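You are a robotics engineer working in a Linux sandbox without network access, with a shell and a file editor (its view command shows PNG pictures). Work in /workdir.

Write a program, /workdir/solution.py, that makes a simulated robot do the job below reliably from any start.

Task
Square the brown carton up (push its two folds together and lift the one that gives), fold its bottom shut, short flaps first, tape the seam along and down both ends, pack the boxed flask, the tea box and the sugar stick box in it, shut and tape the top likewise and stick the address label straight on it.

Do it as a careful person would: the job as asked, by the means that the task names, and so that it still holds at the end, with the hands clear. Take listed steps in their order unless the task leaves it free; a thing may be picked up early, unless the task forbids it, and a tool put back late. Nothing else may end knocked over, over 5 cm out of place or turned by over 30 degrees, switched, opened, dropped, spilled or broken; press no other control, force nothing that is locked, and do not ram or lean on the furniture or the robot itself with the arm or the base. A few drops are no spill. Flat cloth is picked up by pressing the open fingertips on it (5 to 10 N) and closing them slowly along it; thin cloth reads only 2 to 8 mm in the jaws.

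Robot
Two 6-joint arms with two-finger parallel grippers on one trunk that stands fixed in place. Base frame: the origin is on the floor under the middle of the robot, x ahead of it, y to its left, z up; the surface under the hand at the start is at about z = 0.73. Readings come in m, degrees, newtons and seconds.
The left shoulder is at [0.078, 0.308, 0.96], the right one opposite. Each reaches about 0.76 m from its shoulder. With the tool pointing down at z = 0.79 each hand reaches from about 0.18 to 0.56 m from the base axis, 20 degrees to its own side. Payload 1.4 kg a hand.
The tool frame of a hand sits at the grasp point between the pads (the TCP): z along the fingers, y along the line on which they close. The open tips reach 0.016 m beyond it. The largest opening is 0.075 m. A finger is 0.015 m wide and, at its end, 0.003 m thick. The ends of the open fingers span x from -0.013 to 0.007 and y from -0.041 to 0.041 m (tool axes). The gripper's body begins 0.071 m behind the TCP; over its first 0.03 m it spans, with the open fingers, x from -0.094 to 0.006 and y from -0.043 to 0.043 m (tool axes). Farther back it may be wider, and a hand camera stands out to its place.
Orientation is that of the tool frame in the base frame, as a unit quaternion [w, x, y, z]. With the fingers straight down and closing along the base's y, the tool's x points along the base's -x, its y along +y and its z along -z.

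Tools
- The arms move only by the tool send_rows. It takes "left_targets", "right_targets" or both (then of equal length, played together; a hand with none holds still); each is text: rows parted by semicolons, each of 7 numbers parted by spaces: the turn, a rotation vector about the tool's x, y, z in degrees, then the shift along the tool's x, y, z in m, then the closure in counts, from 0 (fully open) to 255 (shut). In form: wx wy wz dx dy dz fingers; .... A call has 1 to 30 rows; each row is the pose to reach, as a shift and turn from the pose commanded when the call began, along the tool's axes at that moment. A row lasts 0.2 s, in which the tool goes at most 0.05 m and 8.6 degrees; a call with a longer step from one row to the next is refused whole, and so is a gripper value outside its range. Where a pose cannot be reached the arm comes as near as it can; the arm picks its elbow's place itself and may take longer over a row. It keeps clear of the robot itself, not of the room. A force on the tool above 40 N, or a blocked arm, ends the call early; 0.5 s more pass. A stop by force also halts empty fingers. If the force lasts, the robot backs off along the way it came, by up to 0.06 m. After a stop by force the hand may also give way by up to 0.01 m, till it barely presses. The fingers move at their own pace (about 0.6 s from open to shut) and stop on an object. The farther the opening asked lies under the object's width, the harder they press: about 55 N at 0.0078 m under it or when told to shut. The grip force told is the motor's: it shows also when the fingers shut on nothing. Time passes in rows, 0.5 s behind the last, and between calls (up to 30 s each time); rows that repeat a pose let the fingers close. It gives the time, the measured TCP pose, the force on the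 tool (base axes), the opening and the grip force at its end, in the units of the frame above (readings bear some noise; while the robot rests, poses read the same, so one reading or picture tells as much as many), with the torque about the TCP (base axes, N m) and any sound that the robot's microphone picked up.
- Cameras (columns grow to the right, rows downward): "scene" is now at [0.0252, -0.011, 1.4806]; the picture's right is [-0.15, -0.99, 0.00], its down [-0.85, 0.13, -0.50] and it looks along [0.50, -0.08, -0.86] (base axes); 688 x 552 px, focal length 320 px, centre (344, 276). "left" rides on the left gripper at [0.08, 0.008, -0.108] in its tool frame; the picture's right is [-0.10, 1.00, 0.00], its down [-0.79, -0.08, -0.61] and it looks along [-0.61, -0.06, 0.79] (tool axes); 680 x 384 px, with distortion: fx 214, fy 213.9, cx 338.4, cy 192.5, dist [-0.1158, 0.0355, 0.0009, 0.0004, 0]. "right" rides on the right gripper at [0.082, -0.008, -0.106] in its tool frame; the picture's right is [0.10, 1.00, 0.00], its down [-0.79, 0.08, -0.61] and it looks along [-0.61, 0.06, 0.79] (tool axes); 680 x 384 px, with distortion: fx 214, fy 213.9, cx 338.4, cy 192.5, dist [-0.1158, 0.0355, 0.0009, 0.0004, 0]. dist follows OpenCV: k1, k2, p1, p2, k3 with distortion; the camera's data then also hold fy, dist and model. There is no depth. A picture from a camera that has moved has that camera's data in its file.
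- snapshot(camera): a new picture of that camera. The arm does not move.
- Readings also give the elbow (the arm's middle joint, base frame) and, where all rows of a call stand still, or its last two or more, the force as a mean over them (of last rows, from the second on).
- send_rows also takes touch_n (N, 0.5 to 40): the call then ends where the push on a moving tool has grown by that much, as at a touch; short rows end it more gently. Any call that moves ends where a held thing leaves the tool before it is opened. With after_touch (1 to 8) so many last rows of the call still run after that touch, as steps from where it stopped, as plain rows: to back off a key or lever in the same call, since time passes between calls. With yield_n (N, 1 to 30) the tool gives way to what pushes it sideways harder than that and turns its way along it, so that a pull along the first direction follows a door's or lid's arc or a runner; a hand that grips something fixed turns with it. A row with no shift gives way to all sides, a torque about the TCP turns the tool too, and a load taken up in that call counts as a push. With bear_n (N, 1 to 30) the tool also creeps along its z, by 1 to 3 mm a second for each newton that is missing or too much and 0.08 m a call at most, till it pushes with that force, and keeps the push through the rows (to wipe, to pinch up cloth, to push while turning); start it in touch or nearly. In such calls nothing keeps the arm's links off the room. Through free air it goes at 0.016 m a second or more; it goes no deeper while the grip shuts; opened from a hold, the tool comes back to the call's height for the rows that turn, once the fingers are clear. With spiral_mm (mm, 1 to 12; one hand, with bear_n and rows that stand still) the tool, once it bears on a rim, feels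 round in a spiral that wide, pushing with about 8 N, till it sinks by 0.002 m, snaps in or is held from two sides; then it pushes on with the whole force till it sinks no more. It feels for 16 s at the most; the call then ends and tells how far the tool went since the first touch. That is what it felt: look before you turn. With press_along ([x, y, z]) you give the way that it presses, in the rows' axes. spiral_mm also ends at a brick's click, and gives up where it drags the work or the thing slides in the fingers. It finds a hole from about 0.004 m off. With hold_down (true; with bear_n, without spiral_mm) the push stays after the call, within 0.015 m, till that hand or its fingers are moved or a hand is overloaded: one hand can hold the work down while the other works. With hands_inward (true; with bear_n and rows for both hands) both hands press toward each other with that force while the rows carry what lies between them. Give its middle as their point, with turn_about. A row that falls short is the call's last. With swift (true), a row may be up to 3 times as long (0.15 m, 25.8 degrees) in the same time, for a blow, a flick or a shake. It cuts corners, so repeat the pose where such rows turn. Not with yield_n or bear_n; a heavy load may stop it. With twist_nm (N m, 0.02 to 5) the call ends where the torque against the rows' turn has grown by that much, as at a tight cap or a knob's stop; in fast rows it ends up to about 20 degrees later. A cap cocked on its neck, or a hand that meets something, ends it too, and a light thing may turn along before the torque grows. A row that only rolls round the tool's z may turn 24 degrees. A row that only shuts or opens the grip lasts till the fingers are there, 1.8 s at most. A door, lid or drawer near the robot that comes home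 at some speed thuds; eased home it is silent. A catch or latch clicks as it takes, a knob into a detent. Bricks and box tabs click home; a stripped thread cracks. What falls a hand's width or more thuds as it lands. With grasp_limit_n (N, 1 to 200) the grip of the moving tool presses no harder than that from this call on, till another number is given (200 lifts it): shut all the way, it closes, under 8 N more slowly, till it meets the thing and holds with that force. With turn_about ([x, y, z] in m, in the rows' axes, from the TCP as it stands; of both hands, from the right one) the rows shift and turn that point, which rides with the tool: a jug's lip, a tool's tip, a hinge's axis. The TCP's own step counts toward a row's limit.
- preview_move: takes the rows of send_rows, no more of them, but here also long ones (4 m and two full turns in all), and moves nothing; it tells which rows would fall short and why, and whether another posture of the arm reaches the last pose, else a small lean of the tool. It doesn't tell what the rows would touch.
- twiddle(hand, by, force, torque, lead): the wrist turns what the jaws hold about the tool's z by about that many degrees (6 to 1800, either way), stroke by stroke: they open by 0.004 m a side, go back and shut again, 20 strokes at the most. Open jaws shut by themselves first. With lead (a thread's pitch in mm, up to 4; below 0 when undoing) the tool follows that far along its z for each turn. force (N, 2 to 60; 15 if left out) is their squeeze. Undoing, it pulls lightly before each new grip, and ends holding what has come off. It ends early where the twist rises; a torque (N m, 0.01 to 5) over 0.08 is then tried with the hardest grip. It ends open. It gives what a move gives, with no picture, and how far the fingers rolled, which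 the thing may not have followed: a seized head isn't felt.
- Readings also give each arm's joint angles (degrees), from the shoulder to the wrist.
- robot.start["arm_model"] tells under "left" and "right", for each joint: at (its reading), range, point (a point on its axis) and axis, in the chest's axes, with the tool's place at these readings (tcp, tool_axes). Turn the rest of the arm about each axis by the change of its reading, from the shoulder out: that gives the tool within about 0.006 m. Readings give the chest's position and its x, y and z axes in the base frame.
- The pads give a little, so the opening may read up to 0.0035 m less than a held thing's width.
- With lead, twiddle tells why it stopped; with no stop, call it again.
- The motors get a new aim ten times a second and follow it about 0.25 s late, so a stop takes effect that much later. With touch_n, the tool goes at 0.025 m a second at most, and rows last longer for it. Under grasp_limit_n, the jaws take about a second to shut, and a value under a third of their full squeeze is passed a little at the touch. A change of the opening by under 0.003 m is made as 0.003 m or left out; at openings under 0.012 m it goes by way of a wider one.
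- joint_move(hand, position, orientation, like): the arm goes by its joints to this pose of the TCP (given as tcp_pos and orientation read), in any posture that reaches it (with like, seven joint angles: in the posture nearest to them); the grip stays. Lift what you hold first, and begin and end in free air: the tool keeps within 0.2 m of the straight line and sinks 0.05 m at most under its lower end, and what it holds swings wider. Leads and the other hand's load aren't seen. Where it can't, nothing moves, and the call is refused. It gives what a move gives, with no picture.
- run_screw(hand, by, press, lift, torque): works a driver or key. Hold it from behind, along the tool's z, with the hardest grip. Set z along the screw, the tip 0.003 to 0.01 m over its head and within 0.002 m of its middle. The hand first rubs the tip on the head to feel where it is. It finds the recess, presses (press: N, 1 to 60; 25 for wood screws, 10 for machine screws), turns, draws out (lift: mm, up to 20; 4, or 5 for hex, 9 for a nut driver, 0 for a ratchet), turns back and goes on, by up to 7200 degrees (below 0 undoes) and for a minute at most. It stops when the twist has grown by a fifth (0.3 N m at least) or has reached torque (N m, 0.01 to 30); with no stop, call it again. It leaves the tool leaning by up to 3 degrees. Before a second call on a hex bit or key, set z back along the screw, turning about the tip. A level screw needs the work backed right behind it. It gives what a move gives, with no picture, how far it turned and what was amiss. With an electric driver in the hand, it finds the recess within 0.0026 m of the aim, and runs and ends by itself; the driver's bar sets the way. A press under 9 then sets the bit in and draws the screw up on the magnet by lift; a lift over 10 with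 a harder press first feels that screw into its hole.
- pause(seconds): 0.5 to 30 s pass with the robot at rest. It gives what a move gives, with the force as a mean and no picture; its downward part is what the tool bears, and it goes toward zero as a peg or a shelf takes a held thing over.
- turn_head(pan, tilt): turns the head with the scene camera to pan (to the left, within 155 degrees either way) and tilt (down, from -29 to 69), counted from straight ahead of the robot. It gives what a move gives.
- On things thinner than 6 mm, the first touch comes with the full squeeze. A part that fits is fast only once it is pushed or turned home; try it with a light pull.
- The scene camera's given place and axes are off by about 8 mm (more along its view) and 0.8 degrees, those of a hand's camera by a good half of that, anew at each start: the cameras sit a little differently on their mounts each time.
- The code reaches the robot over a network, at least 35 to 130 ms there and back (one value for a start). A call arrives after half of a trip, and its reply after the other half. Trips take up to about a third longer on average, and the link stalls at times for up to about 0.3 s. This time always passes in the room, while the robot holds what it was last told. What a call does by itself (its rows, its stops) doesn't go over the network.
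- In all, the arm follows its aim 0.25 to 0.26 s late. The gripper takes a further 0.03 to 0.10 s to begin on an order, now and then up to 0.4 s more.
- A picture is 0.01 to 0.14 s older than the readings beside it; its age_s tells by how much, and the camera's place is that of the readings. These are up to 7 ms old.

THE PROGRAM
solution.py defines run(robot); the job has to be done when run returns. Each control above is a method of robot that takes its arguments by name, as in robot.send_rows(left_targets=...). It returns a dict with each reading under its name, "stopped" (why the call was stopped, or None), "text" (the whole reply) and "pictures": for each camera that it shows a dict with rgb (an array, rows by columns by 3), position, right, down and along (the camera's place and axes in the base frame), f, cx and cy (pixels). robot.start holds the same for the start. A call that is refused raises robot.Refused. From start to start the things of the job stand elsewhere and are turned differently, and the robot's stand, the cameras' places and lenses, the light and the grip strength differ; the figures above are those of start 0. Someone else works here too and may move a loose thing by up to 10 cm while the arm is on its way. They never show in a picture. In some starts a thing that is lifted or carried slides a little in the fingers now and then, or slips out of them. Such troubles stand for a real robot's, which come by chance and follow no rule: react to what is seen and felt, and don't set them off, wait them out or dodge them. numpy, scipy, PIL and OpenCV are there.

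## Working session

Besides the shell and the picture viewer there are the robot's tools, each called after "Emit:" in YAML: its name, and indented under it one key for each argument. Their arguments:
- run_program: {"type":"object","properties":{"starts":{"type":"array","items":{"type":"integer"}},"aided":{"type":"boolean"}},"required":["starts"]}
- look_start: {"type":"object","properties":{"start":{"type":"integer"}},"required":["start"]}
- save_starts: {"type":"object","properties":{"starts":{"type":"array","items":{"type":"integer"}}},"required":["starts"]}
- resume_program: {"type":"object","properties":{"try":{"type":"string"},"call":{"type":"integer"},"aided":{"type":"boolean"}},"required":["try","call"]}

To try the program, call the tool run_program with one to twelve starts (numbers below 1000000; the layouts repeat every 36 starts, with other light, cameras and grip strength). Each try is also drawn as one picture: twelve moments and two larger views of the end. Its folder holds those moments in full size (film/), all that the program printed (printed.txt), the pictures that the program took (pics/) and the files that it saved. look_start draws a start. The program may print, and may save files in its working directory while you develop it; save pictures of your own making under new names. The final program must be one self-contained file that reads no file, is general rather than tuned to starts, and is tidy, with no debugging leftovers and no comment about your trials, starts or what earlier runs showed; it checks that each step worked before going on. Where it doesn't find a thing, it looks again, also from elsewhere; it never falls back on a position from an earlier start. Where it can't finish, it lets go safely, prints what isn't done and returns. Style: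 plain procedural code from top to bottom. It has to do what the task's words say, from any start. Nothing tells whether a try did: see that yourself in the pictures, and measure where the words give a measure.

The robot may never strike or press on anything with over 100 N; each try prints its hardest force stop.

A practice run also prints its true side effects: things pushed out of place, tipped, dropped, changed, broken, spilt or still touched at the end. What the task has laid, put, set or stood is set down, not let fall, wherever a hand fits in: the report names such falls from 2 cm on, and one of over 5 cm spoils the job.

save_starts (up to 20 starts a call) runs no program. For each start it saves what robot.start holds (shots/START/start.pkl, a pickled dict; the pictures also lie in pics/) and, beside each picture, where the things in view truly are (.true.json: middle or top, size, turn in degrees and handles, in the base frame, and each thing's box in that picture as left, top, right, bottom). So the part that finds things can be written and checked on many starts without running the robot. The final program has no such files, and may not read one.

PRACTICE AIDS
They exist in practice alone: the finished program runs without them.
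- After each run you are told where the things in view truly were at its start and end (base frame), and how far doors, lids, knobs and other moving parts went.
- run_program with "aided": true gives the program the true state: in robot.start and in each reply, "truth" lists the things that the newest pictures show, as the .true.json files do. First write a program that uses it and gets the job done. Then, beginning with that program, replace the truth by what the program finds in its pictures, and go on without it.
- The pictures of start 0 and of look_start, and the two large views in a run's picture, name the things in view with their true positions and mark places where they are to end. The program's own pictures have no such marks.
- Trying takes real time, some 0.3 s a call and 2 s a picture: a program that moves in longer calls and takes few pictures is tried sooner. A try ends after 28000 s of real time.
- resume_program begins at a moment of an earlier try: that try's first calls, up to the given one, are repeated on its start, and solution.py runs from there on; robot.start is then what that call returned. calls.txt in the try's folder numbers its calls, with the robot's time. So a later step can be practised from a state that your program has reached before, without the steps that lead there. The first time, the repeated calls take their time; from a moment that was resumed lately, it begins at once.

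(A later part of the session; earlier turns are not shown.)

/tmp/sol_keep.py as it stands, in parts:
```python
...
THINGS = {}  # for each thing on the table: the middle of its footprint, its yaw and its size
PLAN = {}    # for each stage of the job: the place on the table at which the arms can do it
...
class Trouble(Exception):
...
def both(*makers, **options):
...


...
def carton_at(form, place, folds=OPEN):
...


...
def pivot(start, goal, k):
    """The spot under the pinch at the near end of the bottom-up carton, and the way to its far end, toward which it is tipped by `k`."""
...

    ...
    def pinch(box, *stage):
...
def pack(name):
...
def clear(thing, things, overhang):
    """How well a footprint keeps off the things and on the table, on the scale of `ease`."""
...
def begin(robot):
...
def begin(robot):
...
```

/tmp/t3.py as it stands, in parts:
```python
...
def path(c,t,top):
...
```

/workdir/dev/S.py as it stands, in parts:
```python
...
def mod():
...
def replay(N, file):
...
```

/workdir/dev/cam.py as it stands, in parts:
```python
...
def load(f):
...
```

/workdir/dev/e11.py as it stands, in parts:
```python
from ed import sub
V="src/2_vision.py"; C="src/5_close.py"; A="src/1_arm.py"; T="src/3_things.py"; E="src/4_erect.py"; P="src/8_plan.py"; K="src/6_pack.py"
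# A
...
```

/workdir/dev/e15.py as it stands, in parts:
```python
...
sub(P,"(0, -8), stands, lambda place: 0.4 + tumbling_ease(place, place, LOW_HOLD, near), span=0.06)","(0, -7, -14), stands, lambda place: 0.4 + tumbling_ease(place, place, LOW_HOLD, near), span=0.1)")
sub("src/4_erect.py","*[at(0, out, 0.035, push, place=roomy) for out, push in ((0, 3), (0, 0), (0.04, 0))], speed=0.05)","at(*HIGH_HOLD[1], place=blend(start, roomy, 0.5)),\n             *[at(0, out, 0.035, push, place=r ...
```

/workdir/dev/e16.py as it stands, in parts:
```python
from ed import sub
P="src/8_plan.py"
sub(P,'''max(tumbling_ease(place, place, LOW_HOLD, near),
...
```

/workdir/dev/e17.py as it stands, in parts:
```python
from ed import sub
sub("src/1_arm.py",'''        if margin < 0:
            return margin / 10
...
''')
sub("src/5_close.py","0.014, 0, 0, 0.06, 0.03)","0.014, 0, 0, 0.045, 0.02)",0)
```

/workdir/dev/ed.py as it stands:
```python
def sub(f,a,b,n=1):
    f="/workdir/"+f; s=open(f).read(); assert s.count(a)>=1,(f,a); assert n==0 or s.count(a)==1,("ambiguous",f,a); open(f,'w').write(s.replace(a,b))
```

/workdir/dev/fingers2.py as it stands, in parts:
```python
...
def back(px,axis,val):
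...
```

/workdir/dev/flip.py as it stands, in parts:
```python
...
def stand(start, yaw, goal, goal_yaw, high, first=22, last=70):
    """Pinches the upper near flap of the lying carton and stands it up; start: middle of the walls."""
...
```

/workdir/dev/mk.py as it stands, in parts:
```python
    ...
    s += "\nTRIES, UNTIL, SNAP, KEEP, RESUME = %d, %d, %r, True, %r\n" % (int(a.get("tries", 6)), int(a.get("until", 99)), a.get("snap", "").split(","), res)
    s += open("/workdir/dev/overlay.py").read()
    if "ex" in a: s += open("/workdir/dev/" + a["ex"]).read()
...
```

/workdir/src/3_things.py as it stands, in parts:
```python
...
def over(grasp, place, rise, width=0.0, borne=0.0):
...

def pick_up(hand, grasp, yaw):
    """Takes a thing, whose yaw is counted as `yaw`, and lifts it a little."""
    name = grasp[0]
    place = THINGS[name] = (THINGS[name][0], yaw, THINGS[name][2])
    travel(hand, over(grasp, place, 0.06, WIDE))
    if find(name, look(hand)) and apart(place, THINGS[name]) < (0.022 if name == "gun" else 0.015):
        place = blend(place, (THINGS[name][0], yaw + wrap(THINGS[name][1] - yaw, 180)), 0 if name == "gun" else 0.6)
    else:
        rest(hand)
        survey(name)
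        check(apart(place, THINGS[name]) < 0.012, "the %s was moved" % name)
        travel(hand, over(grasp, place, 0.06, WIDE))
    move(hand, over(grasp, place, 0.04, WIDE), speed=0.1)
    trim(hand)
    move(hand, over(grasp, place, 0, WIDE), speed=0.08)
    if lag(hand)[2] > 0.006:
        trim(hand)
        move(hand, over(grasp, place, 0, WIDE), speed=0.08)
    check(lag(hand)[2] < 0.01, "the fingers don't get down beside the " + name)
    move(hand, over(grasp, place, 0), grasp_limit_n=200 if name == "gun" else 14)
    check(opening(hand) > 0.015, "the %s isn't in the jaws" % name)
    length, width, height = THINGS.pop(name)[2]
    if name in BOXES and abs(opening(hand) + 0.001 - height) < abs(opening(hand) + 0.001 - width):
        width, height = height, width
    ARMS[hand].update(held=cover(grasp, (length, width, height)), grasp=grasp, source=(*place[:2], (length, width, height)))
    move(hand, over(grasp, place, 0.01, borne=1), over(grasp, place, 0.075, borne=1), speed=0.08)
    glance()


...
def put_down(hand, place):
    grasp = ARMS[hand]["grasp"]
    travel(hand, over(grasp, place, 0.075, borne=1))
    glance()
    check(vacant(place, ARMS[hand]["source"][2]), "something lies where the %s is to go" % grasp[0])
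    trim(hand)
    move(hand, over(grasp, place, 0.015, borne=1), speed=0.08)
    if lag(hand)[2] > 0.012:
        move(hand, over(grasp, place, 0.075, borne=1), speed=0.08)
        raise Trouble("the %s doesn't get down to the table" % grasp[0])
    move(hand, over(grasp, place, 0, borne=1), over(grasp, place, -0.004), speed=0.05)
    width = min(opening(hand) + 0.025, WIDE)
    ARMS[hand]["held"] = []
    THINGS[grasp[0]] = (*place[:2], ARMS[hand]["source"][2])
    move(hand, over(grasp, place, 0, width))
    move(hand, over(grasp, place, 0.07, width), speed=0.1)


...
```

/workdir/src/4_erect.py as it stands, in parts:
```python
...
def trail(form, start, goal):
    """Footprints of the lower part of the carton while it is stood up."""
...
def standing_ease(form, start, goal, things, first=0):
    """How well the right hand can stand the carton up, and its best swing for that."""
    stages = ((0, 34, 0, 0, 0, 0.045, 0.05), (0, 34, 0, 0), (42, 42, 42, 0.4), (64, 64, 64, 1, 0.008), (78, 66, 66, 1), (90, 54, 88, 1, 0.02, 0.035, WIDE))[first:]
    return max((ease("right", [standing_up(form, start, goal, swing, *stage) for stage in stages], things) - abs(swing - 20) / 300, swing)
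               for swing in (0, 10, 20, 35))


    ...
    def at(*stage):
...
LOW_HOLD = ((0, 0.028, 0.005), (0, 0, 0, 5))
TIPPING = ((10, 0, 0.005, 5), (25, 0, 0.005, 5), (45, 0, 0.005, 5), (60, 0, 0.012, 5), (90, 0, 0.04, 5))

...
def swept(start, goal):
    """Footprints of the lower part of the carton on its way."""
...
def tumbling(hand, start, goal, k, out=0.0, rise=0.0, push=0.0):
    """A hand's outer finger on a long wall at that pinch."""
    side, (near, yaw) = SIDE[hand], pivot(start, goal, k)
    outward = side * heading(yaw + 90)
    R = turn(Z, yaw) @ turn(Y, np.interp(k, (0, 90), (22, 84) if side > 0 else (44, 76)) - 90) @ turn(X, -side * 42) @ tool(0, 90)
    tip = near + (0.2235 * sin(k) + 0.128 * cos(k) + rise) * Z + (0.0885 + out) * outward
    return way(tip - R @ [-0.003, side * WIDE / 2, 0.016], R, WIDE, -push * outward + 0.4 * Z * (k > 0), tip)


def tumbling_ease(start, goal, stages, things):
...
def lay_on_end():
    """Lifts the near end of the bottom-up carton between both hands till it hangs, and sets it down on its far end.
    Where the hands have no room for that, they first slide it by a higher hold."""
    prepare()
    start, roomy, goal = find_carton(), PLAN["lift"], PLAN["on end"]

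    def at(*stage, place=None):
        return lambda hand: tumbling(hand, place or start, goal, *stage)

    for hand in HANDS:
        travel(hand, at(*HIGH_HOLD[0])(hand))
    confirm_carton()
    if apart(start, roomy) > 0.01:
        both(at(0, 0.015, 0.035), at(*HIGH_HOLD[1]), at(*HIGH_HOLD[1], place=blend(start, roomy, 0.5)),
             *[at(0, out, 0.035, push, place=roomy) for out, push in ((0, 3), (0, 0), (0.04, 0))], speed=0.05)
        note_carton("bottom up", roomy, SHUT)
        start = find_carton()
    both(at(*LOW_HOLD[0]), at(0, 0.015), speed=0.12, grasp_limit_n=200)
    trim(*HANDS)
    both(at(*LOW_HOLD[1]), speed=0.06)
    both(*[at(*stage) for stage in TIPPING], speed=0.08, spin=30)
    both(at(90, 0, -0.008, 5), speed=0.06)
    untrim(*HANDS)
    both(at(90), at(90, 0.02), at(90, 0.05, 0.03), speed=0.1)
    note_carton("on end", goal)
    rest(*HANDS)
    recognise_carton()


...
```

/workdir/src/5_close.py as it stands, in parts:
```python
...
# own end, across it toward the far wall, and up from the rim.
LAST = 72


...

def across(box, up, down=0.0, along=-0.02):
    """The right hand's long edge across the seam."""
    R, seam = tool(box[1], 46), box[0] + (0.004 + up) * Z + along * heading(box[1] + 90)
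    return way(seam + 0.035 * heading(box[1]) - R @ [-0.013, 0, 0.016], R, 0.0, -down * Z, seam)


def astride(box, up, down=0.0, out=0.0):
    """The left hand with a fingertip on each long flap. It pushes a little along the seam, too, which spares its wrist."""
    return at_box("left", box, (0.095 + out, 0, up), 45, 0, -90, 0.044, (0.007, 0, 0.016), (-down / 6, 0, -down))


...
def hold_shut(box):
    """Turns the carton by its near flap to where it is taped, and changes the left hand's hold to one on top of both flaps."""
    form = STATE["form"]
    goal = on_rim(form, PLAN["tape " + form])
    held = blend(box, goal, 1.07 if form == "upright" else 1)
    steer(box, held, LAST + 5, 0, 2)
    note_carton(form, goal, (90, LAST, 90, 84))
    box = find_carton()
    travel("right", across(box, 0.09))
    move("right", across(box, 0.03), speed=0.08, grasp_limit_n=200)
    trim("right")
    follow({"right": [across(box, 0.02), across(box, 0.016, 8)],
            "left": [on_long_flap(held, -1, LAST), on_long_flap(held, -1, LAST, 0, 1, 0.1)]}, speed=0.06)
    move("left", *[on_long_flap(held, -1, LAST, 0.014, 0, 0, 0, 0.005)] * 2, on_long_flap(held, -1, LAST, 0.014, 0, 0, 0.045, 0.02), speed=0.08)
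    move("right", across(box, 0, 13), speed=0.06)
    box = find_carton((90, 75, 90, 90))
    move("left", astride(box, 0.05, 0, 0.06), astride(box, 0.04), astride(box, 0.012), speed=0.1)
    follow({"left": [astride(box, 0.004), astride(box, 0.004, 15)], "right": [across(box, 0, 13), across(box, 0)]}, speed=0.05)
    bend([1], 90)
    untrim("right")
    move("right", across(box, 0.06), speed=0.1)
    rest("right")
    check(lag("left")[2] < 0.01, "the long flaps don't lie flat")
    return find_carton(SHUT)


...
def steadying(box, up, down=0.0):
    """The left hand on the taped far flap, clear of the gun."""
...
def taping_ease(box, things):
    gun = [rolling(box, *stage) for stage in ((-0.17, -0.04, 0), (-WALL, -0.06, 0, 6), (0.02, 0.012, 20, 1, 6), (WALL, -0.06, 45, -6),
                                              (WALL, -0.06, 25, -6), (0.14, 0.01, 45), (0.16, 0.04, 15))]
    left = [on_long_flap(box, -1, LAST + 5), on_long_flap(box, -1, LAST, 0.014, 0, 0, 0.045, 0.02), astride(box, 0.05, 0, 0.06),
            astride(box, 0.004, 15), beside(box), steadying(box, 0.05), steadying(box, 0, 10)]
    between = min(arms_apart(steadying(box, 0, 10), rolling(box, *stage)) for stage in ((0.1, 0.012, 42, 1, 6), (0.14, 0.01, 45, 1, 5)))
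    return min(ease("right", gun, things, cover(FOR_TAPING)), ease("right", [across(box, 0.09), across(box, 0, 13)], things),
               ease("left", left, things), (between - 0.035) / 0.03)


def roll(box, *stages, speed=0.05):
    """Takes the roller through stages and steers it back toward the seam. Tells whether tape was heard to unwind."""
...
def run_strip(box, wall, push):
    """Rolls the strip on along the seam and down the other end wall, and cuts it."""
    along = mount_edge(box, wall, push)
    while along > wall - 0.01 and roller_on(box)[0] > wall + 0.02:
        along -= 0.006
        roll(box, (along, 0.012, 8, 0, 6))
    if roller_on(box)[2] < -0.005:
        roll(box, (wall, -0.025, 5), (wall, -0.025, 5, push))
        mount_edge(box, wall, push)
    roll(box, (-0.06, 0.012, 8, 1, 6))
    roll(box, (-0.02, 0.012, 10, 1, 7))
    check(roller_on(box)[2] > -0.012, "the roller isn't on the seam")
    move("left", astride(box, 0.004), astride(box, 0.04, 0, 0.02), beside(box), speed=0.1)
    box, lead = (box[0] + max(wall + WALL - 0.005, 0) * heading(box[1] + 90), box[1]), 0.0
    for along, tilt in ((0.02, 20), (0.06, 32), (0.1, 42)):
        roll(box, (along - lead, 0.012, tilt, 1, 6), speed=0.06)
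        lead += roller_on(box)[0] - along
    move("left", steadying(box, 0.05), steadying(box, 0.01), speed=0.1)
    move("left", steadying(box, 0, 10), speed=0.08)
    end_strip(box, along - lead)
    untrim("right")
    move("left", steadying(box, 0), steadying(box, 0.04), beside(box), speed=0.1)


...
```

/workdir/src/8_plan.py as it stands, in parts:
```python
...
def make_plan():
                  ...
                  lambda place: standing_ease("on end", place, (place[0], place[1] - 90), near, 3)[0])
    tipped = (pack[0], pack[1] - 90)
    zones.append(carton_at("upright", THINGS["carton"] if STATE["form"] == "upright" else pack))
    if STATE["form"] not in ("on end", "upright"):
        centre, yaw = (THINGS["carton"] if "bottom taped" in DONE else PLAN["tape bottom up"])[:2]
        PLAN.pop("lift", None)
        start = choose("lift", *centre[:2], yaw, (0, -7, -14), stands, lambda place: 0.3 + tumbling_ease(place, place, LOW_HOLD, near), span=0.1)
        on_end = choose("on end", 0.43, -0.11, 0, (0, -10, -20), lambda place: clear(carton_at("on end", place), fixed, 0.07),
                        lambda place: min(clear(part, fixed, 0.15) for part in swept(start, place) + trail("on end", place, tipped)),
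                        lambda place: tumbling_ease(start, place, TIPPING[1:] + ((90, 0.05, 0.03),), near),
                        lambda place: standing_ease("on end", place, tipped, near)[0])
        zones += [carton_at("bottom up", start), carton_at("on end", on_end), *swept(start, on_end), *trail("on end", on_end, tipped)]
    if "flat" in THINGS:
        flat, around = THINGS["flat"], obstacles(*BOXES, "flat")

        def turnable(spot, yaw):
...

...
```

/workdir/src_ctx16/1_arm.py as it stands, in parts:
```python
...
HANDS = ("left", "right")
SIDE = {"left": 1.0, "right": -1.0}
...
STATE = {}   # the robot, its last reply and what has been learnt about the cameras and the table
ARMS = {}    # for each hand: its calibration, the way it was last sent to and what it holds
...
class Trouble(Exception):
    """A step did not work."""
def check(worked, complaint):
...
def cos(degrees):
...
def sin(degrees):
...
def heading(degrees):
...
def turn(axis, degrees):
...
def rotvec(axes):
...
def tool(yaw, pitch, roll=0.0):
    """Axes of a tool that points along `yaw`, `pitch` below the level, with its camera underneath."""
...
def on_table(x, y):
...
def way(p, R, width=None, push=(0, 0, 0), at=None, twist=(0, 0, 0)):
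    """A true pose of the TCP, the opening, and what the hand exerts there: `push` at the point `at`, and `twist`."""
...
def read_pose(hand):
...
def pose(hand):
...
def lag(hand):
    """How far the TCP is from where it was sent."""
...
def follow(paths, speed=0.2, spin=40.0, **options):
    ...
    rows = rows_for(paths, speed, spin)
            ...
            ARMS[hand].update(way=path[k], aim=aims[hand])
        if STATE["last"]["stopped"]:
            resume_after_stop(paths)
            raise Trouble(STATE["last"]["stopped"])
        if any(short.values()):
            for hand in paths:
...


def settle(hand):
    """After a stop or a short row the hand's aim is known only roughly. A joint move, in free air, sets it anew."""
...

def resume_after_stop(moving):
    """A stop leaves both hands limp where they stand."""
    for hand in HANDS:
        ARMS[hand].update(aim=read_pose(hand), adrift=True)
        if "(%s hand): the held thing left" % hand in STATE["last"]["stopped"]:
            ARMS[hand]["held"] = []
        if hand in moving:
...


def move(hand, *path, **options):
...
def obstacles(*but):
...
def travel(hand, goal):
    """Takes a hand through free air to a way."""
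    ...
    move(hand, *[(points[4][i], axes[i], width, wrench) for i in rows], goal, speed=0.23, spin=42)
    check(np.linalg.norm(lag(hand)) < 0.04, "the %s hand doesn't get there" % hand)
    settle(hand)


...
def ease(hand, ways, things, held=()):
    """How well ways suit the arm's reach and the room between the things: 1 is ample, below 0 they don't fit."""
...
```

```bash
cd /workdir/dev; export OMP_NUM_THREADS=1 OPENBLAS_NUM_THREADS=1; cat > /tmp/e2.py <<'EOF'
import sys; sys.path.insert(0,'/workdir/dev')
from ed import sub
f="src/1_arm.py"
sub(f,'''        if STATE["last"]["stopped"]:
            resume_after_stop(paths)
            raise Trouble(STATE["last"]["stopped"])
''','''        if STATE["last"]["stopped"] or any(gone_limp(hand) for hand in HANDS):
            resume_after_stop(paths)
            raise Trouble(STATE["last"]["stopped"] or "an arm has gone limp")
''')
sub(f,'''def resume_after_stop(moving):
    """A stop leaves both hands limp where they stand."""
    for hand in HANDS:
        ARMS[hand].update(aim=read_pose(hand), adrift=True)
        if "(%s hand): the held thing left" % hand in STATE["last"]["stopped"]:
''','''def gone_limp(hand):
    """Whether an empty hand stands far from its aim and yet presses on nothing."""
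    given = np.linalg.norm(rotvec(read_pose(hand)[1] @ ARMS[hand]["aim"][1].T))
    force, torque = (np.linalg.norm(STATE["last"][hand + reading]) for reading in ("_wrist_force", "_moment"))
    return given > 12 and force < 4 and torque < 0.3 and not ARMS[hand]["held"] and ARMS[hand]["way"][3].any()


def resume_after_stop(moving):
    """A stop leaves both hands limp where they stand."""
    for hand in HANDS:
        ARMS[hand].update(aim=read_pose(hand), adrift=True)
        if "(%s hand): the held thing left" % hand in str(STATE["last"]["stopped"]):
''')
sub(f,'''    check(np.linalg.norm(lag(hand)) < 0.04, "the %s hand doesn't get there" % hand)
    settle(hand)
''','''    if np.linalg.norm(lag(hand)) > 0.04:
        ARMS[hand].update(way=way(*pose(hand), width), aim=read_pose(hand), adrift=True)
        raise Trouble("the %s hand doesn't get there" % hand)
    settle(hand)
''')
f="src/5_close.py"
sub(f,'''(0.095 + out, 0, up), 45, 0, -90, 0.044,''','''(0.095 + out, 0, up), 30, 0, -90, 0.044,''')
sub(f,'''astride(box, 0.004, 15)''','''astride(box, 0.004, HOLD)''',0)
sub(f,'''LAST = 72
''','''LAST = 72  # the angle to which a pinched long flap is folded
HOLD = 19  # the force that keeps the flaps shut and the carton in place
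''')
sub(f,'''def across(box, up, down=0.0, along=-0.02):
    """The right hand's long edge across the seam."""
    R, seam = tool(box[1], 46), box[0] + (0.004 + up) * Z + along * heading(box[1] + 90)
''','''def across(box, up, down=0.0):
    """The right hand's long edge across the seam."""
    R, seam = tool(box[1], 46), box[0] + (0.004 + up) * Z - 0.04 * heading(box[1] + 90)
''')
sub(f,'''    roll(box, (-0.06, 0.012, 8, 1, 6))
    roll(box, (-0.02, 0.012, 10, 1, 7))
''','''    roll(box, (-0.07, 0.012, 8, 1, 6))
    roll(box, (-0.035, 0.012, 8, 1, 7))
''')
sub(f,'''for along, tilt in ((0.02, 20), (0.06, 32), (0.1, 42)):''','''for along, tilt in ((0.015, 20), (0.06, 32), (0.1, 42)):''')
sub(f,'''steadying(box, 0, 10)''','''steadying(box, 0, 11)''',0)
f="src/3_things.py"
sub(f,'''def pick_up(hand, grasp, yaw):''','''def hovering(hand, place):
    """The way in which a held thing hangs over a place; higher if something tall stands close by."""
    ways = [over(ARMS[hand]["grasp"], place, rise, borne=1) for rise in (0.075, 0.11)]
    return max(ways, key=lambda option: ease(hand, [option], obstacles(), ARMS[hand]["held"]))


def pick_up(hand, grasp, yaw):''')
sub(f,'''over(grasp, place, 0.01, borne=1), over(grasp, place, 0.075, borne=1), speed=0.08)''','''over(grasp, place, 0.01, borne=1), hovering(hand, place), speed=0.08)''')
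sub(f,'''    travel(hand, over(grasp, place, 0.075, borne=1))
''','''    travel(hand, hovering(hand, place))
''')
sub(f,'''        move(hand, over(grasp, place, 0.075, borne=1), speed=0.08)
''','''        move(hand, hovering(hand, place), speed=0.08)
''')
EOF
python3 /tmp/e2.py; cat > /tmp/a2.py <<'EOF'
import sys; sys.path.insert(0,'/workdir/dev')
from S import *
N=mod(); last=pickle.load(open('../shots/0/start.pkl','rb'))
class R: start=last
N.begin(R())
def tum(hand,start,goal,k,out,rise,push,pitch):
    side,(near,yaw)=N.SIDE[hand],N.pivot(start,goal,k); outward=side*N.heading(yaw+90)
    R=N.turn(N.Z,yaw)@N.turn(N.Y,pitch-90)@N.turn(N.X,-side*42)@N.tool(0,90)
    tip=near+(0.2235*N.sin(k)+0.128*N.cos(k)+rise)*N.Z+(0.0885+out)*outward
    return N.way(tip-R@[-0.003,side*N.WIDE/2,0.016],R,N.WIDE,-push*outward+.4*N.Z,tip)
for start,goal in (((.48,-.15,64),(.41,-.10,0)),((.475,-.128,71),(.39,-.12,0)),((.48,-.2,55),(.35,-.12,0))):
    start=(N.on_table(*start[:2]),start[2]); goal=(N.on_table(*goal[:2]),goal[2]); print(start,goal)
    for hand in N.HANDS:
        for k,rise in ((0,0),(10,.005),(25,.005),(45,.005),(60,.012),(90,.04),(90,0)):
            print(hand,k,[p for p in range(-10,135,6) if N.ease(hand,[tum(hand,start,goal,k,0,rise,5,p)],[])>.5][::1][0::1] and (lambda v:(v[0],v[-1]))([p for p in range(-10,135,2) if N.ease(hand,[tum(hand,start,goal,k,0,rise,5,p)],[])>.5]),end="; ")
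        print()
EOF
python3 /tmp/a2.py
```

```text
(array([ 0.48, -0.15,  0.73]), 64) (array([ 0.41, -0.1 ,  0.73]), 0)
left 0 (8, 90); left 10 (2, 84); left 25 (-4, 76); left 45 (-10, 80); left 60 (-10, 84); left 90 (-10, 90); left 90 (-4, 96); 
right 0 (40, 134); right 10 (30, 134); right 25 (18, 132); right 45 (2, 106); right 60 (-8, 92); right 90 (-6, 86); right 90 (0, 92); 
(array([ 0.475, -0.128,  0.73 ]), 71) (array([ 0.39, -0.12,  0.73]), 0)
left 0 (12, 100); left 10 (4, 94); left 25 (-2, 88); left 45 (-8, 88); left 60 (-10, 90); left 90 (-10, 94); left 90 (-4, 100); 
right 0 (38, 134); right 10 (30, 132); right 25 (20, 122); right 45 (6, 102); right 60 (-6, 90); right 90 (-6, 86); right 90 (0, 92); 
(array([ 0.48, -0.2 ,  0.73]), 55) (array([ 0.35, -0.12,  0.73]), 0)
left 0 (2, 74); left 10 (-2, 72); left 25 (-6, 68); left 45 (-8, 80); left 60 (-10, 92); left 90 (-10, 106); left 90 (-2, 112); 
right 0 (42, 134); right 10 (34, 134); right 25 (22, 134); right 45 (10, 112); right 60 (4, 96); right 90 (2, 90); right 90 (8, 98); 
```

```bash
cd /workdir; python3 - <<'EOF'
import sys; sys.path.insert(0,'/workdir/dev')
from ed import sub
f="src/4_erect.py"
sub(f,'''    """A hand's outer finger on a long wall at that pinch."""''','''    """A hand's outer finger on a long wall at that pinch. The hands roll one after the other, so that the pinch never holds the carton back."""''')
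sub(f,'''np.interp(k, (0, 90), (22, 84) if side > 0 else (44, 76))''','''np.interp(k, (0, 60, 90), (20, 76, 84) if side > 0 else (44, 40, 78))''')
EOF
cat dev/mk.py | head -50; ls runs/111_start32/dbg/ck*; python3 dev/mk.py tries=1 until=5 resume=111_start32:233
```

```text
#!/usr/bin/env python3
"""mk.py [until=N] [snap=f1,f2] [resume=RUN:CALL] [ex=file] [clean] -> solution.py"""
import sys, glob, base64, zlib, py_compile
a = dict(x.split("=", 1) if "=" in x else (x, 1) for x in sys.argv[1:])
s = "".join(open(f).read() for f in sorted(glob.glob("/workdir/src/[0-9]_*.py")))
if "clean" not in a:
    res = None
    if "resume" in a:
        run, call = a["resume"].split(":")
        res = (int(call), base64.b64encode(zlib.compress(open(f"/workdir/runs/{run}/dbg/ck_{call}.pkl", "rb").read())).decode())
    s += "\nTRIES, UNTIL, SNAP, KEEP, RESUME = %d, %d, %r, True, %r\n" % (int(a.get("tries", 6)), int(a.get("until", 99)), a.get("snap", "").split(","), res)
    s += open("/workdir/dev/overlay.py").read()
    if "ex" in a: s += open("/workdir/dev/" + a["ex"]).read()
open("/workdir/solution.py", "w").write(s); py_compile.compile("/workdir/solution.py", doraise=True)
runs/111_start32/dbg/ck_0.pkl
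runs/111_start32/dbg/ck_110.pkl
runs/111_start32/dbg/ck_233.pkl
runs/111_start32/dbg/ck_247.pkl
runs/111_start32/dbg/ck_257.pkl
runs/111_start32/dbg/ck_267.pkl
runs/111_start32/dbg/ck_277.pkl
runs/111_start32/dbg/ck_30.pkl
runs/111_start32/dbg/ck_98.pkl
```

Emit:
resume_program:
  try: "111_start32"
  call: 233
  aided: true

```text
start 32: the program ran to its end; ended at 459 s after 14 calls; force stops 0; side effects: none; picture: runs/113_start32/film.png
truly, at the start (base frame, m): brown carton middle [0.488, -0.265, 0.732], turned -90.0 degrees; boxed flask middle [0.385, 0.025, 0.757], turned 85.0 degrees; brown carton inside top [0.443, -0.265, 0.818], turned -90.0 degrees; tea box middle [0.492, 0.088, 0.751], turned -139.0 degrees; sugar stick box middle [0.509, -0.048, 0.747], turned -119.0 degrees; address label middle [0.613, 0.01, 0.805], turned -90.0 degrees; brown carton left bottom flap middle [0.398, -0.23, 0.739], turned to 0.0 degrees (shut 90.0, open 0.0); brown carton front bottom flap middle [0.394, -0.265, 0.732], turned to 0.0 degrees (shut 90.0, open 0.0); brown carton left wall middle [0.488, -0.23, 0.739], turned to 2.0 degrees (shut 90.0, open 0.0); brown carton back bottom flap middle [0.394, -0.435, 0.742], turned to 0.0 degrees (shut 90.0, open 0.0); brown carton left top flap middle [0.578, -0.23, 0.739], turned to 0.0 degrees (shut 90.0, open 0.0); brown carton back wall middle [0.488, -0.435, 0.742], turned to 178.0 degrees (shut 90.0, open 0.0); brown carton front top flap middle [0.582, -0.265, 0.732], turned to 0.0 degrees (shut 90.0, open 0.0); brown carton back top flap middle [0.582, -0.435, 0.742], turned to 0.0 degrees (shut 90.0, open 0.0); label feeder middle [0.639, 0.01, 0.767], turned -90.0 degrees
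truly, at the end (base frame, m): brown carton middle [0.382, -0.229, 0.866], turned -2.0 degrees; boxed flask middle [0.422, 0.229, 0.757], turned 145.0 degrees; brown carton inside top [0.386, -0.143, 0.911], turned -2.0 degrees; tea box middle [0.579, 0.243, 0.751], turned 164.0 degrees; sugar stick box middle [0.343, 0.159, 0.747], turned -79.0 degrees; address label middle [0.613, 0.01, 0.805], turned -90.0 degrees; red tape gun middle [0.423, -0.506, 0.759], turned 55.0 degrees; brown carton front bottom flap middle [0.384, -0.186, 0.917], turned to 90.2 degrees (shut 90.0, open 0.0); brown carton left bottom flap middle [0.31, -0.14, 0.913], turned to 89.9 degrees (shut 90.0, open 0.0); brown carton front top flap middle [0.382, -0.229, 0.773], turned to 0.8 degrees (shut 90.0, open 0.0); brown carton left wall middle [0.266, -0.137, 0.866], turned to 88.5 degrees (shut 90.0, open 0.0)
truly, parts that move: brown carton left bottom flap turns from 90 (shut) to 0 (open) degrees: 0 at the start, 0 to 124.9 on the way, 89.9 at the end; brown carton front bottom flap turns from 90 (shut) to 0 (open) degrees: 0 at the start, -0.9 to 90.3 on the way, 90.2 at the end; brown carton left wall turns from 90 (shut) to 0 (open) degrees: 2 at the start, 2 to 135 on the way, 88.5 at the end; brown carton back bottom flap turns from 90 (shut) to 0 (open) degrees: 0 at the start, -6.6 to 90.3 on the way, 90.2 at the end; brown carton left top flap turns from 90 (shut) to 0 (open) degrees: 0 at the start, 0 to 0 on the way, 0 at the end; brown carton back wall turns from 90 (shut) to 0 (open) degrees: 178 at the start, 45 to 178 on the way, 91.5 at the end; brown carton front top flap turns from 90 (shut) to 0 (open) degrees: 0 at the start, -3 to 5.1 on the way, 0.8 at the end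; brown carton back top flap turns from 90 (shut) to 0 (open) degrees: 0 at the start, -1.3 to 3.3 on the way, 1.2 at the end
Not done: lay it on its end, stand it upright, pack the flask, pack the tea, pack the sugar, shut and tape the top, put the gun back, stick the label on.
```

```bash
cd /workdir; ls -t runs | head -2; python3 dev/lg.py $(ls -t runs | head -1) 233 270 all | cut -c1-230; python3 dev/lg.py 111_start11 220 275 all | cut -c1-230
```

```text
113_start32
112_start24
## 113_start32
233 ===== 4 lay it on its end real 467s
234  carton prepare:2239 bottom up 0.87 [475,-128] 71 sh-0 err [5,1] -0
235  survey [flask 0.74 [422,232] -35 err [0,3] -0] [tea 0.68 [577,246] -15 err [-2,3] 1] [sugar 0.81 [343,163] 101 err [0,4] -0]
235  plan gun back=[547,-702]12(0.8) gun=[420,-500]55(0.8) shut upright=[455,-150]12(0.8) tape upright=[480,-130]60(0.8) pack=[420,-40]35(0.8) on end=[370,-150]0(0.8) lift=[475,-128]70(0.8) 0.1s
236  carton lay_on_end:1466 bottom up 0.87 [475,-129] 71 sh-0 err [5,0] -0
237 lay_on_end:1472T |L[385,25,903] e[0,-1,0] r1 F[-2,2,2] o75.0 | kb=90 fb=90 lb=90 lw=88
238 lay_on_end:1472T |R[317,-199,920] e[2,-3,3] r0 F[0,0,2] o74.9
240 lay_on_end:1479 |L[377,-1,870] e[2,1,2] r0 F[1,0,2] o75.0 |R[327,-168,882] e[2,-1,1] r0 F[-1,-2,2] o74.9
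241 lay_on_end:1481 |L[370,-15,871] e[0,1,4] r1 F[0,6,2] o75.0 |R[333,-153,884] e[3,0,2] r1 F[-4,-7,1] o75.0 | in=[475,-128,911,-20,0]
242 lay_on_end:1482 |L[403,-78,1028] e[0,0,-2] r1 F[-8,10,-2] o75.0 |R[396,-222,1028] e[-3,-1,-1] r1 F[-5,-5,-3] o75.0 | in=[511,-157,945,-7,0]
243 lay_on_end:1483 |L[401,-82,995] e[-2,-3,13] r2 F[0,5,4] o75.0 |R[397,-226,986] e[-2,-5,5] r1 F[1,-6,2] o75.0 | in=[514,-155,947,1,0]
244 lay_on_end:1485 |L[403,-30,1018] e[0,-1,-2] r0 F[3,-1,1] o75.0 |R[397,-270,1021] e[-2,2,2] r0 F[-4,1,-2] o74.9 | in=[362,-146,922,-2,0]
245 lay_on_end:1487T |L[203,562,1020] e[3,2,0] r0 F[0,1,1] o75.0 |R e[-3,1,2] r0 F[-1,0,-1] o74.9
246 lay_on_end:1487T |R[202,-558,1022] e[2,2,2] r0 F[0,3,-3] o74.9
247  carton recognise_carton:902 bottom up 0.83 [389,-141] 88 sh0 err [3,2] -0 upright:0.85 bottom up:0.83 on end:0.75 in=[386,-143,911,-2,0]
247 END real 499s
## 111_start11
220 missing_tape:1864T |R[620,-283,959] e[0,0,2] r1 F[4,-2,0] o74.9
221  BARE 0
222 missing_tape:1866T |R[201,-561,1020] e[1,-1,0] r1 F[1,-1,0] o74.9
222 ===== 4 lay it on its end real 529s
223  carton prepare:2223 bottom up 0.87 [442,-189] 62 sh-0 err [0,-1] 0
224  survey [flask 0.75 [554,306] -65 err [1,1] -0]
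224  plan on end=[310,-130]0(0.8) lift=[462,-229]62(0.0) 3.4s
225  carton lay_on_end:1451 bottom up 0.87 [442,-189] 62 sh-0 err [0,-1] 0
226 lay_on_end:1457T |L[377,-21,904] e[1,2,0] r1 F[-2,1,1] o74.6
227 lay_on_end:1457T |R[275,-233,917] e[1,-1,1] r1 F[0,-2,0] o74.9
229 lay_on_end:1460 |L[396,-69,903] e[2,-2,-1] r0 F[2,-3,-2] o74.6 |R[298,-268,917] e[1,0,0] r0 F[1,1,-1] o74.9 | in=[464,-230,911,-28,0]
230  carton lay_on_end:1463 bottom up 0.84 [465,-232] 62 sh-0 err [1,-2] -0
231 lay_on_end:1464 |L[386,-90,869] e[0,2,0] r0 F[-1,1,1] o74.6 |R[312,-248,884] e[1,-1,2] r1 F[0,0,2] o74.9
232 lay_on_end:1466 |L[378,-105,872] e[-1,0,3] r1 F[1,6,1] o74.9 |R[318,-232,884] e[0,2,2] r1 F[-4,-7,1] o74.9 | in=[468,-233,911,-28,0]
233 lay_on_end:1467 |L[343,-60,1028] e[0,-1,-2] r1 F[-1,6,1] o74.9 |R[336,-201,1025] e[-2,0,-4] r1 F[-3,-5,-2] o74.9 | in=[375,-138,871,-171,0]
234 lay_on_end:1468 |L[346,-61,994] e[3,-2,12] r2 F[2,4,3] o74.9 |R[340,-203,987] e[2,-1,6] r1 F[0,-5,2] o74.9 | in=[378,-136,849,-175,0]
235 lay_on_end:1470 |L[344,-10,1018] e[1,-2,-2] r0 F[0,-1,-1] o74.6 |R[337,-250,1019] e[-1,1,0] r0 F[-2,1,-1] o74.9 | in=[353,-130,852,-81,0]
236 lay_on_end:1472T |L[203,560,1019] e[3,0,-1] r0 F[2,0,2] o74.6 |R e[-1,1,0] r0 F[-1,1,0] o74.9 | C=[324,-223,854,-81,91]
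237 lay_on_end:1472T |R[201,-558,1018] e[1,2,-2] r1 F[1,0,-2] o74.9
238  carton recognise_carton:893 on end 0.87 [261,-151] 9 sh2 upright:0.82 bottom up:0.74 on end:0.87
238 ===== 5 stand it upright real 567s
239  carton prepare:2223 on end 0.86 [261,-151] 9 sh2
240  plan 2.9s
241  carton stand_up:1392 on end 0.86 [261,-151] 9 sh2
242 SHORT stand_up:1398 right row 21 (row 21: the arm would meet the robot's body; short by 0.004 m and 3.0 degrees)
243 SHORT stand_up:1398 right row 1 (row 1: the arm would meet the robot's body; short by 0.005 m and 5.0 degrees)
244 SHORT stand_up:1398 right row 1 (row 1: the arm would meet the robot's body; short by 0.005 m and 6.0 degrees)
245 SHORT stand_up:1398 right row 1 (row 1: the arm would meet the robot's body; short by 0.006 m and 8.0 degrees)
246 SHORT stand_up:1398 right row 1 (row 1: the arm would meet the robot's body; short by 0.006 m and 8.0 degrees)
246 stand_up:1398T |R[134,-183,1007] e[-9,-14,8] r26 F[0,0,1] o49.8
249 SHORT stand_up:1400 right row 1 (row 1: the arm would meet the robot's body; short by 0.015 m and 6.0 degrees)
250 SHORT stand_up:1400 right row 1 (row 1: the arm would meet the robot's body; short by 0.015 m and 6.0 degrees)
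251 SHORT stand_up:1400 right row 1 (row 1: the arm would meet the robot's body; short by 0.014 m and 6.0 degrees)
252 SHORT stand_up:1400 right row 1 (row 1: the arm would meet the robot's body; short by 0.015 m and 6.0 degrees)
253 stand_up:1400 |R[286,-147,1031] e[0,0,4] r1 F[-1,0,2] o13.9
254 stand_up:1401 |R[288,-147,1032] e[0,0,1] r0 F[-1,0,0] o0.0
254 TROUBLE stand_up:1402 the flap isn't in the jaws
256 let_go:1083 |R[245,-174,1080] e[0,0,-2] r0 F[2,0,-4] o14.9
258 stand_back:2273T |R[200,-560,1020] e[0,0,0] r0 F[0,0,0] o74.2
259  carton recognise_carton:893 on end 0.86 [261,-151] 9 sh2 upright:0.82 bottom up:0.74 on end:0.86
259 ===== 5 stand it upright real 595s
260  carton prepare:2223 on end 0.86 [261,-151] 9 sh2
261  plan 3.0s
262  carton stand_up:1392 on end 0.87 [260,-151] 9 sh2
263 SHORT stand_up:1398 right row 21 (row 21: the arm would meet the robot's body; short by 0.009 m and 6.0 degrees)
264 SHORT stand_up:1398 right row 1 (row 1: the arm would meet the robot's body; short by 0.009 m and 7.0 degrees)
265 SHORT stand_up:1398 right row 1 (row 1: the arm would meet the robot's body; short by 0.009 m and 7.0 degrees)
266 SHORT stand_up:1398 right row 1 (row 1: the arm would meet the robot's body; short by 0.007 m and 6.0 degrees)
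266 stand_up:1398T |R[154,-178,1022] e[11,-9,24] r26 F[0,0,1] o50.5
269 SHORT stand_up:1400 right row 1 (row 1: the arm would meet the robot's body; short by 0.014 m and 6.0 degrees)
270 SHORT stand_up:1400 right row 1 (row 1: the arm would meet the robot's body; short by 0.013 m and 6.0 degrees)
271 SHORT stand_up:1400 right row 1 (row 1: the arm would meet the robot's body; short by 0.013 m and 6.0 degrees)
272 SHORT stand_up:1400 right row 1 (row 1: the arm would meet the robot's body; short by 0.013 m and 6.0 degrees)
273 stand_up:1400 |R[286,-146,1031] e[1,2,4] r0 F[0,0,1] o14.5
274 stand_up:1401 |R[287,-147,1032] e[1,0,1] r0 F[-2,-1,-2] o0.0
274 TROUBLE stand_up:1402 the flap isn't in the jaws
```

```bash
cd /workdir/dev; export OMP_NUM_THREADS=1 OPENBLAS_NUM_THREADS=1; python3 - <<'EOF'
import sys; sys.path.insert(0,'/workdir/dev')
from ed import sub
f="src/4_erect.py"
sub(f,'''    """A hand's outer finger on a long wall at that pinch. The hands roll one after the other, so that the pinch never holds the carton back."""''','''    """A hand's outer finger on a long wall at that pinch."""''')
sub(f,'''np.interp(k, (0, 60, 90), (20, 76, 84) if side > 0 else (44, 40, 78))''','''np.interp(k, (0, 90), (22, 84) if side > 0 else (44, 76))''')
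EOF
cat S.py; cat > /tmp/a3.py <<'EOF'
import sys; sys.path.insert(0,'/workdir/dev')
from S import *
N=mod(); replay(N,'../runs/111_start11/dbg/look_225.pkl')
print({k:(v[0][:2].round(3),round(v[1])) for k,v in N.THINGS.items()}); print({k:(v[0][:2].round(3),round(v[1])) for k,v in N.PLAN.items()},N.STATE["edges"])
fixed=N.obstacles(*N.BOXES,"flat","carton","gun"); near=fixed+[(*N.PLAN["gun"],(0.307,0.125,0.058))]; start=N.PLAN["lift"]; pack=N.PLAN["pack"]; tipped=(pack[0],pack[1]-90)
for y in (-.09,-.13,-.17):
  for x in (.27,.29,.31,.33,.35,.37,.39,.41,.43,.45,.47):
    pl=(N.on_table(x,y),0)
    print(x,y,np.round([N.clear(N.carton_at("on end",pl),fixed,.07),min(N.clear(p,fixed,.15) for p in N.swept(start,pl)+N.trail("on end",pl,tipped)),N.tumbling_ease(start,pl,N.TIPPING[1:]+((90,.05,.03),),near),N.tumbling_ease(start,pl,[(90,0,.065,5)],near),*N.standing_ease("on end",pl,tipped,near)],1))
EOF
python3 /tmp/a3.py
```

```text
"""offline access to the source"""
import types, glob, pickle, json, cv2, numpy as np
from cam import load
from V import sheet, draw
def source(): return "".join(open(f).read() for f in sorted(glob.glob("/workdir/src/[0-9]_*.py")))
def mod():
    N = types.ModuleType("N"); exec(compile(source(), "src", "exec"), N.__dict__); return N
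class Still:
    """a robot that shows given pictures"""
    def __init__(s, last, files): s.start = last; s.files = files
    def snapshot(s, camera): return dict(s.start, pictures={camera: load(s.files[camera])})
    def turn_head(s, **k): pass
def replay(N, file):
    camera, picture, state, truth = pickle.load(open(file, "rb")); st, arms, things, plan, *done = pickle.loads(state); N.DONE.clear(); N.DONE.update(*done)
    picture = dict(picture, rgb=cv2.imdecode(picture["rgb"], 1))
    class R:
        def snapshot(s, camera): return {"pictures": {camera: picture}}
    for d, new in ((N.STATE, st), (N.ARMS, arms), (N.THINGS, things), (N.PLAN, plan)): d.clear(); d.update(new)
    N.STATE["robot"] = R(); return camera, truth
{'tea': (array([0.412, 0.254]), 11), 'feeder': (array([0.573, 0.123]), 13), 'leaflet': (array([ 0.717, -0.224]), 15), np.str_('sugar'): (array([0.325, 0.345]), 11), np.str_('flask'): (array([0.554, 0.306]), -65), 'carton': (array([ 0.442, -0.189]), 62), 'gun': (array([ 0.42, -0.5 ]), 65)}
{'gun back': (array([ 0.524, -0.563]), 10), 'gun': (array([ 0.42, -0.5 ]), 65), 'shut upright': (array([ 0.455, -0.15 ]), 12), 'tape upright': (array([ 0.44, -0.19]), 55), 'shut bottom up': (array([ 0.435, -0.13 ]), 5), 'tape bottom up': (array([ 0.44, -0.19]), 60), 'pack': (array([ 0.4 , -0.06]), 35), 'on end': (array([ 0.31, -0.13]), 0), 'square': (array([ 0.394, -0.162]), 15), 'turn': (array([ 0.394, -0.162]), 15), 'lift': (array([ 0.462, -0.229]), 62)} (np.float64(0.2035944410426488), np.float64(0.4483177839719886))
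0.27 -0.09 [ 2.   1.1  1.   1.  -1.  35. ]
0.29 -0.09 [ 3.   0.9  1.   1.  -1.  35. ]
0.31 -0.09 [ 4.   0.7  1.   1.  -0.4 35. ]
0.33 -0.09 [ 4.6  0.5  1.   1.   0.6 35. ]
0.35 -0.09 [ 3.6  0.3  1.   1.   1.  35. ]
0.37 -0.09 [ 2.7  0.1  1.   1.   1.  35. ]
0.39 -0.09 [ 2.5 -0.1  1.   1.   1.  20. ]
0.41 -0.09 [ 2.5 -0.5  1.   0.9  1.  20. ]
0.43 -0.09 [ 2.2 -1.5  0.6 -0.7  1.  20. ]
0.45 -0.09 [ 1.2 -2.5 -1.  -2.3  1.  20. ]
0.47 -0.09 [ 0.2 -3.5 -2.7 -3.9  1.  20. ]
0.27 -0.13 [ 2.   1.2  1.   1.  -0.4 20. ]
0.29 -0.13 [ 3.   1.   1.   1.   0.3 35. ]
0.31 -0.13 [ 4.   0.8  1.   1.   1.  35. ]
0.33 -0.13 [ 5.   0.6  1.   1.   1.  35. ]
0.35 -0.13 [ 4.5  0.4  1.   1.   1.  35. ]
0.37 -0.13 [ 4.5  0.2  1.   1.   1.  20. ]
0.39 -0.13 [ 4.2 -0.   1.   1.   1.  20. ]
0.41 -0.13 [ 3.2 -0.5  0.9 -0.4  1.  20. ]
0.43 -0.13 [ 2.2 -1.5 -0.6 -1.9  1.  20. ]
0.45 -0.13 [ 1.2 -2.5 -2.2 -3.5  1.  20. ]
0.47 -0.13 [ 0.2 -3.4 -3.9 -5.1  1.  20. ]
0.27 -0.17 [ 2.   1.3  0.5  0.6 -0.2 20. ]
0.29 -0.17 [ 3.   1.1  0.7  0.7  0.4 20. ]
0.31 -0.17 [ 4.   0.9  0.8  0.8  0.7 35. ]
0.33 -0.17 [ 5.   0.7  0.8  0.8  1.  20. ]
0.35 -0.17 [ 6.   0.5  0.8  0.8  1.  20. ]
0.37 -0.17 [ 5.5  0.3  0.8  0.7  1.  20. ]
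0.39 -0.17 [ 4.5  0.1  0.7 -0.5  1.  20. ]
0.41 -0.17 [ 3.5 -0.1 -0.6 -1.9  1.  20. ]
0.43 -0.17 [ 2.6 -1.  -2.2 -3.4  1.  20. ]
0.45 -0.17 [ 1.6 -1.9 -3.7 -5.   1.  20. ]
0.47 -0.17 [ 0.6 -2.9 -5.3 -6.5  1.  20. ]
```

```bash
cd /workdir/dev; export OMP_NUM_THREADS=1 OPENBLAS_NUM_THREADS=1; python3 - <<'EOF'
import sys; sys.path.insert(0,'/workdir/dev')
from ed import sub
f="src/4_erect.py"
sub(f,'''for swing in (0, 10, 20, 35))''','''for swing in (0, 10, 20, 35, 50, 62))''')
sub(f,'''(60, 0, 0.012, 5), (90, 0, 0.04, 5))''','''(60, 0, 0.025, 5), (90, 0, 0.062, 5))''')
sub(f,'''    both(at(90, 0, -0.008, 5), speed=0.06)
''','''    STATE["last"] = STATE["robot"].pause(seconds=1.5)
    both(at(90, 0, -0.006, 5), speed=0.05)
''')
f="src/8_plan.py"
sub(f,'''lambda place: min(clear(part, fixed, 0.15) for part''','''lambda place: 0.4 + min(clear(part, fixed, 0.15) for part''')
sub(f,'''lambda place: standing_ease("on end", place, tipped, near)[0])
''','''lambda place: min(standing_ease("on end", (place[0] + off * X, place[1]), tipped, near)[0] for off in (-0.035, 0.02)))
''')
EOF
python3 /tmp/a3.py | grep "^0.2[79]\|^0.31"; cd ..;  python3 dev/mk.py tries=1 until=6 resume=111_start32:233; grep -n "pause" dev/overlay.py dev/dry.py
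```

```text
0.27 -0.09 [ 2.   1.1  1.   1.  -0.1 50. ]
0.29 -0.09 [ 3.   0.9  1.   1.   0.4 50. ]
0.31 -0.09 [ 4.   0.7  1.   1.   0.6 50. ]
0.27 -0.13 [ 2.   1.2  1.   1.   0.1 50. ]
0.29 -0.13 [ 3.   1.   1.   1.   0.3 35. ]
0.31 -0.13 [ 4.   0.8  1.   1.   1.  35. ]
0.27 -0.17 [ 2.   1.3  0.5  0.6 -0.2 20. ]
0.29 -0.17 [ 3.   1.1  0.7  0.7  0.4 20. ]
0.31 -0.17 [ 4.   0.9  0.8  0.8  0.7 35. ]
```

Emit:
resume_program:
  try: "111_start32"
  call: 233
  aided: true

```text
start 32: the program ran to its end; ended at 519 s after 47 calls; force stops 0; side effects: none; picture: runs/114_start32/film.png
truly, at the start (base frame, m): brown carton middle [0.488, -0.265, 0.732], turned -90.0 degrees; boxed flask middle [0.385, 0.025, 0.757], turned 85.0 degrees; brown carton inside top [0.443, -0.265, 0.818], turned -90.0 degrees; tea box middle [0.492, 0.088, 0.751], turned -139.0 degrees; sugar stick box middle [0.509, -0.048, 0.747], turned -119.0 degrees; address label middle [0.613, 0.01, 0.805], turned -90.0 degrees; brown carton left bottom flap middle [0.398, -0.23, 0.739], turned to 0.0 degrees (shut 90.0, open 0.0); brown carton front bottom flap middle [0.394, -0.265, 0.732], turned to 0.0 degrees (shut 90.0, open 0.0); brown carton left wall middle [0.488, -0.23, 0.739], turned to 2.0 degrees (shut 90.0, open 0.0); brown carton back bottom flap middle [0.394, -0.435, 0.742], turned to 0.0 degrees (shut 90.0, open 0.0); brown carton left top flap middle [0.578, -0.23, 0.739], turned to 0.0 degrees (shut 90.0, open 0.0); brown carton back wall middle [0.488, -0.435, 0.742], turned to 178.0 degrees (shut 90.0, open 0.0); brown carton front top flap middle [0.582, -0.265, 0.732], turned to 0.0 degrees (shut 90.0, open 0.0); brown carton back top flap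 middle [0.582, -0.435, 0.742], turned to 0.0 degrees (shut 90.0, open 0.0); label feeder middle [0.639, 0.01, 0.767], turned -90.0 degrees
truly, at the end (base frame, m): brown carton middle [0.345, -0.096, 0.782], turned 123.0 degrees; boxed flask middle [0.474, -0.034, 0.764], turned 122.0 degrees; brown carton inside top [0.418, -0.049, 0.738], turned 123.0 degrees; tea box middle [0.579, 0.243, 0.751], turned 164.0 degrees; sugar stick box middle [0.343, 0.159, 0.747], turned -79.0 degrees; address label middle [0.613, 0.01, 0.805], turned -90.0 degrees; red tape gun middle [0.423, -0.506, 0.759], turned 55.0 degrees
truly, parts that move: brown carton left bottom flap turns from 90 (shut) to 0 (open) degrees: 0 at the start, 0 to 90 on the way, 89.9 at the end; brown carton front bottom flap turns from 90 (shut) to 0 (open) degrees: 0 at the start, 0 to 90.2 on the way, 90.2 at the end; brown carton left wall turns from 90 (shut) to 0 (open) degrees: 2 at the start, 2 to 88.5 on the way, 88.5 at the end; brown carton back bottom flap turns from 90 (shut) to 0 (open) degrees: 0 at the start, 0 to 90.2 on the way, 90.2 at the end; brown carton left top flap turns from 90 (shut) to 0 (open) degrees: 0 at the start, -2.2 to 11.3 on the way, -1.4 at the end; brown carton back wall turns from 90 (shut) to 0 (open) degrees: 178 at the start, 91.5 to 178 on the way, 91.5 at the end; brown carton front top flap turns from 90 (shut) to 0 (open) degrees: 0 at the start, -0.3 to 0 on the way, -0.2 at the end; brown carton back top flap turns from 90 (shut) to 0 (open) degrees: 0 at the start, 0 to 0.3 on the way, 0.3 at the end
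```

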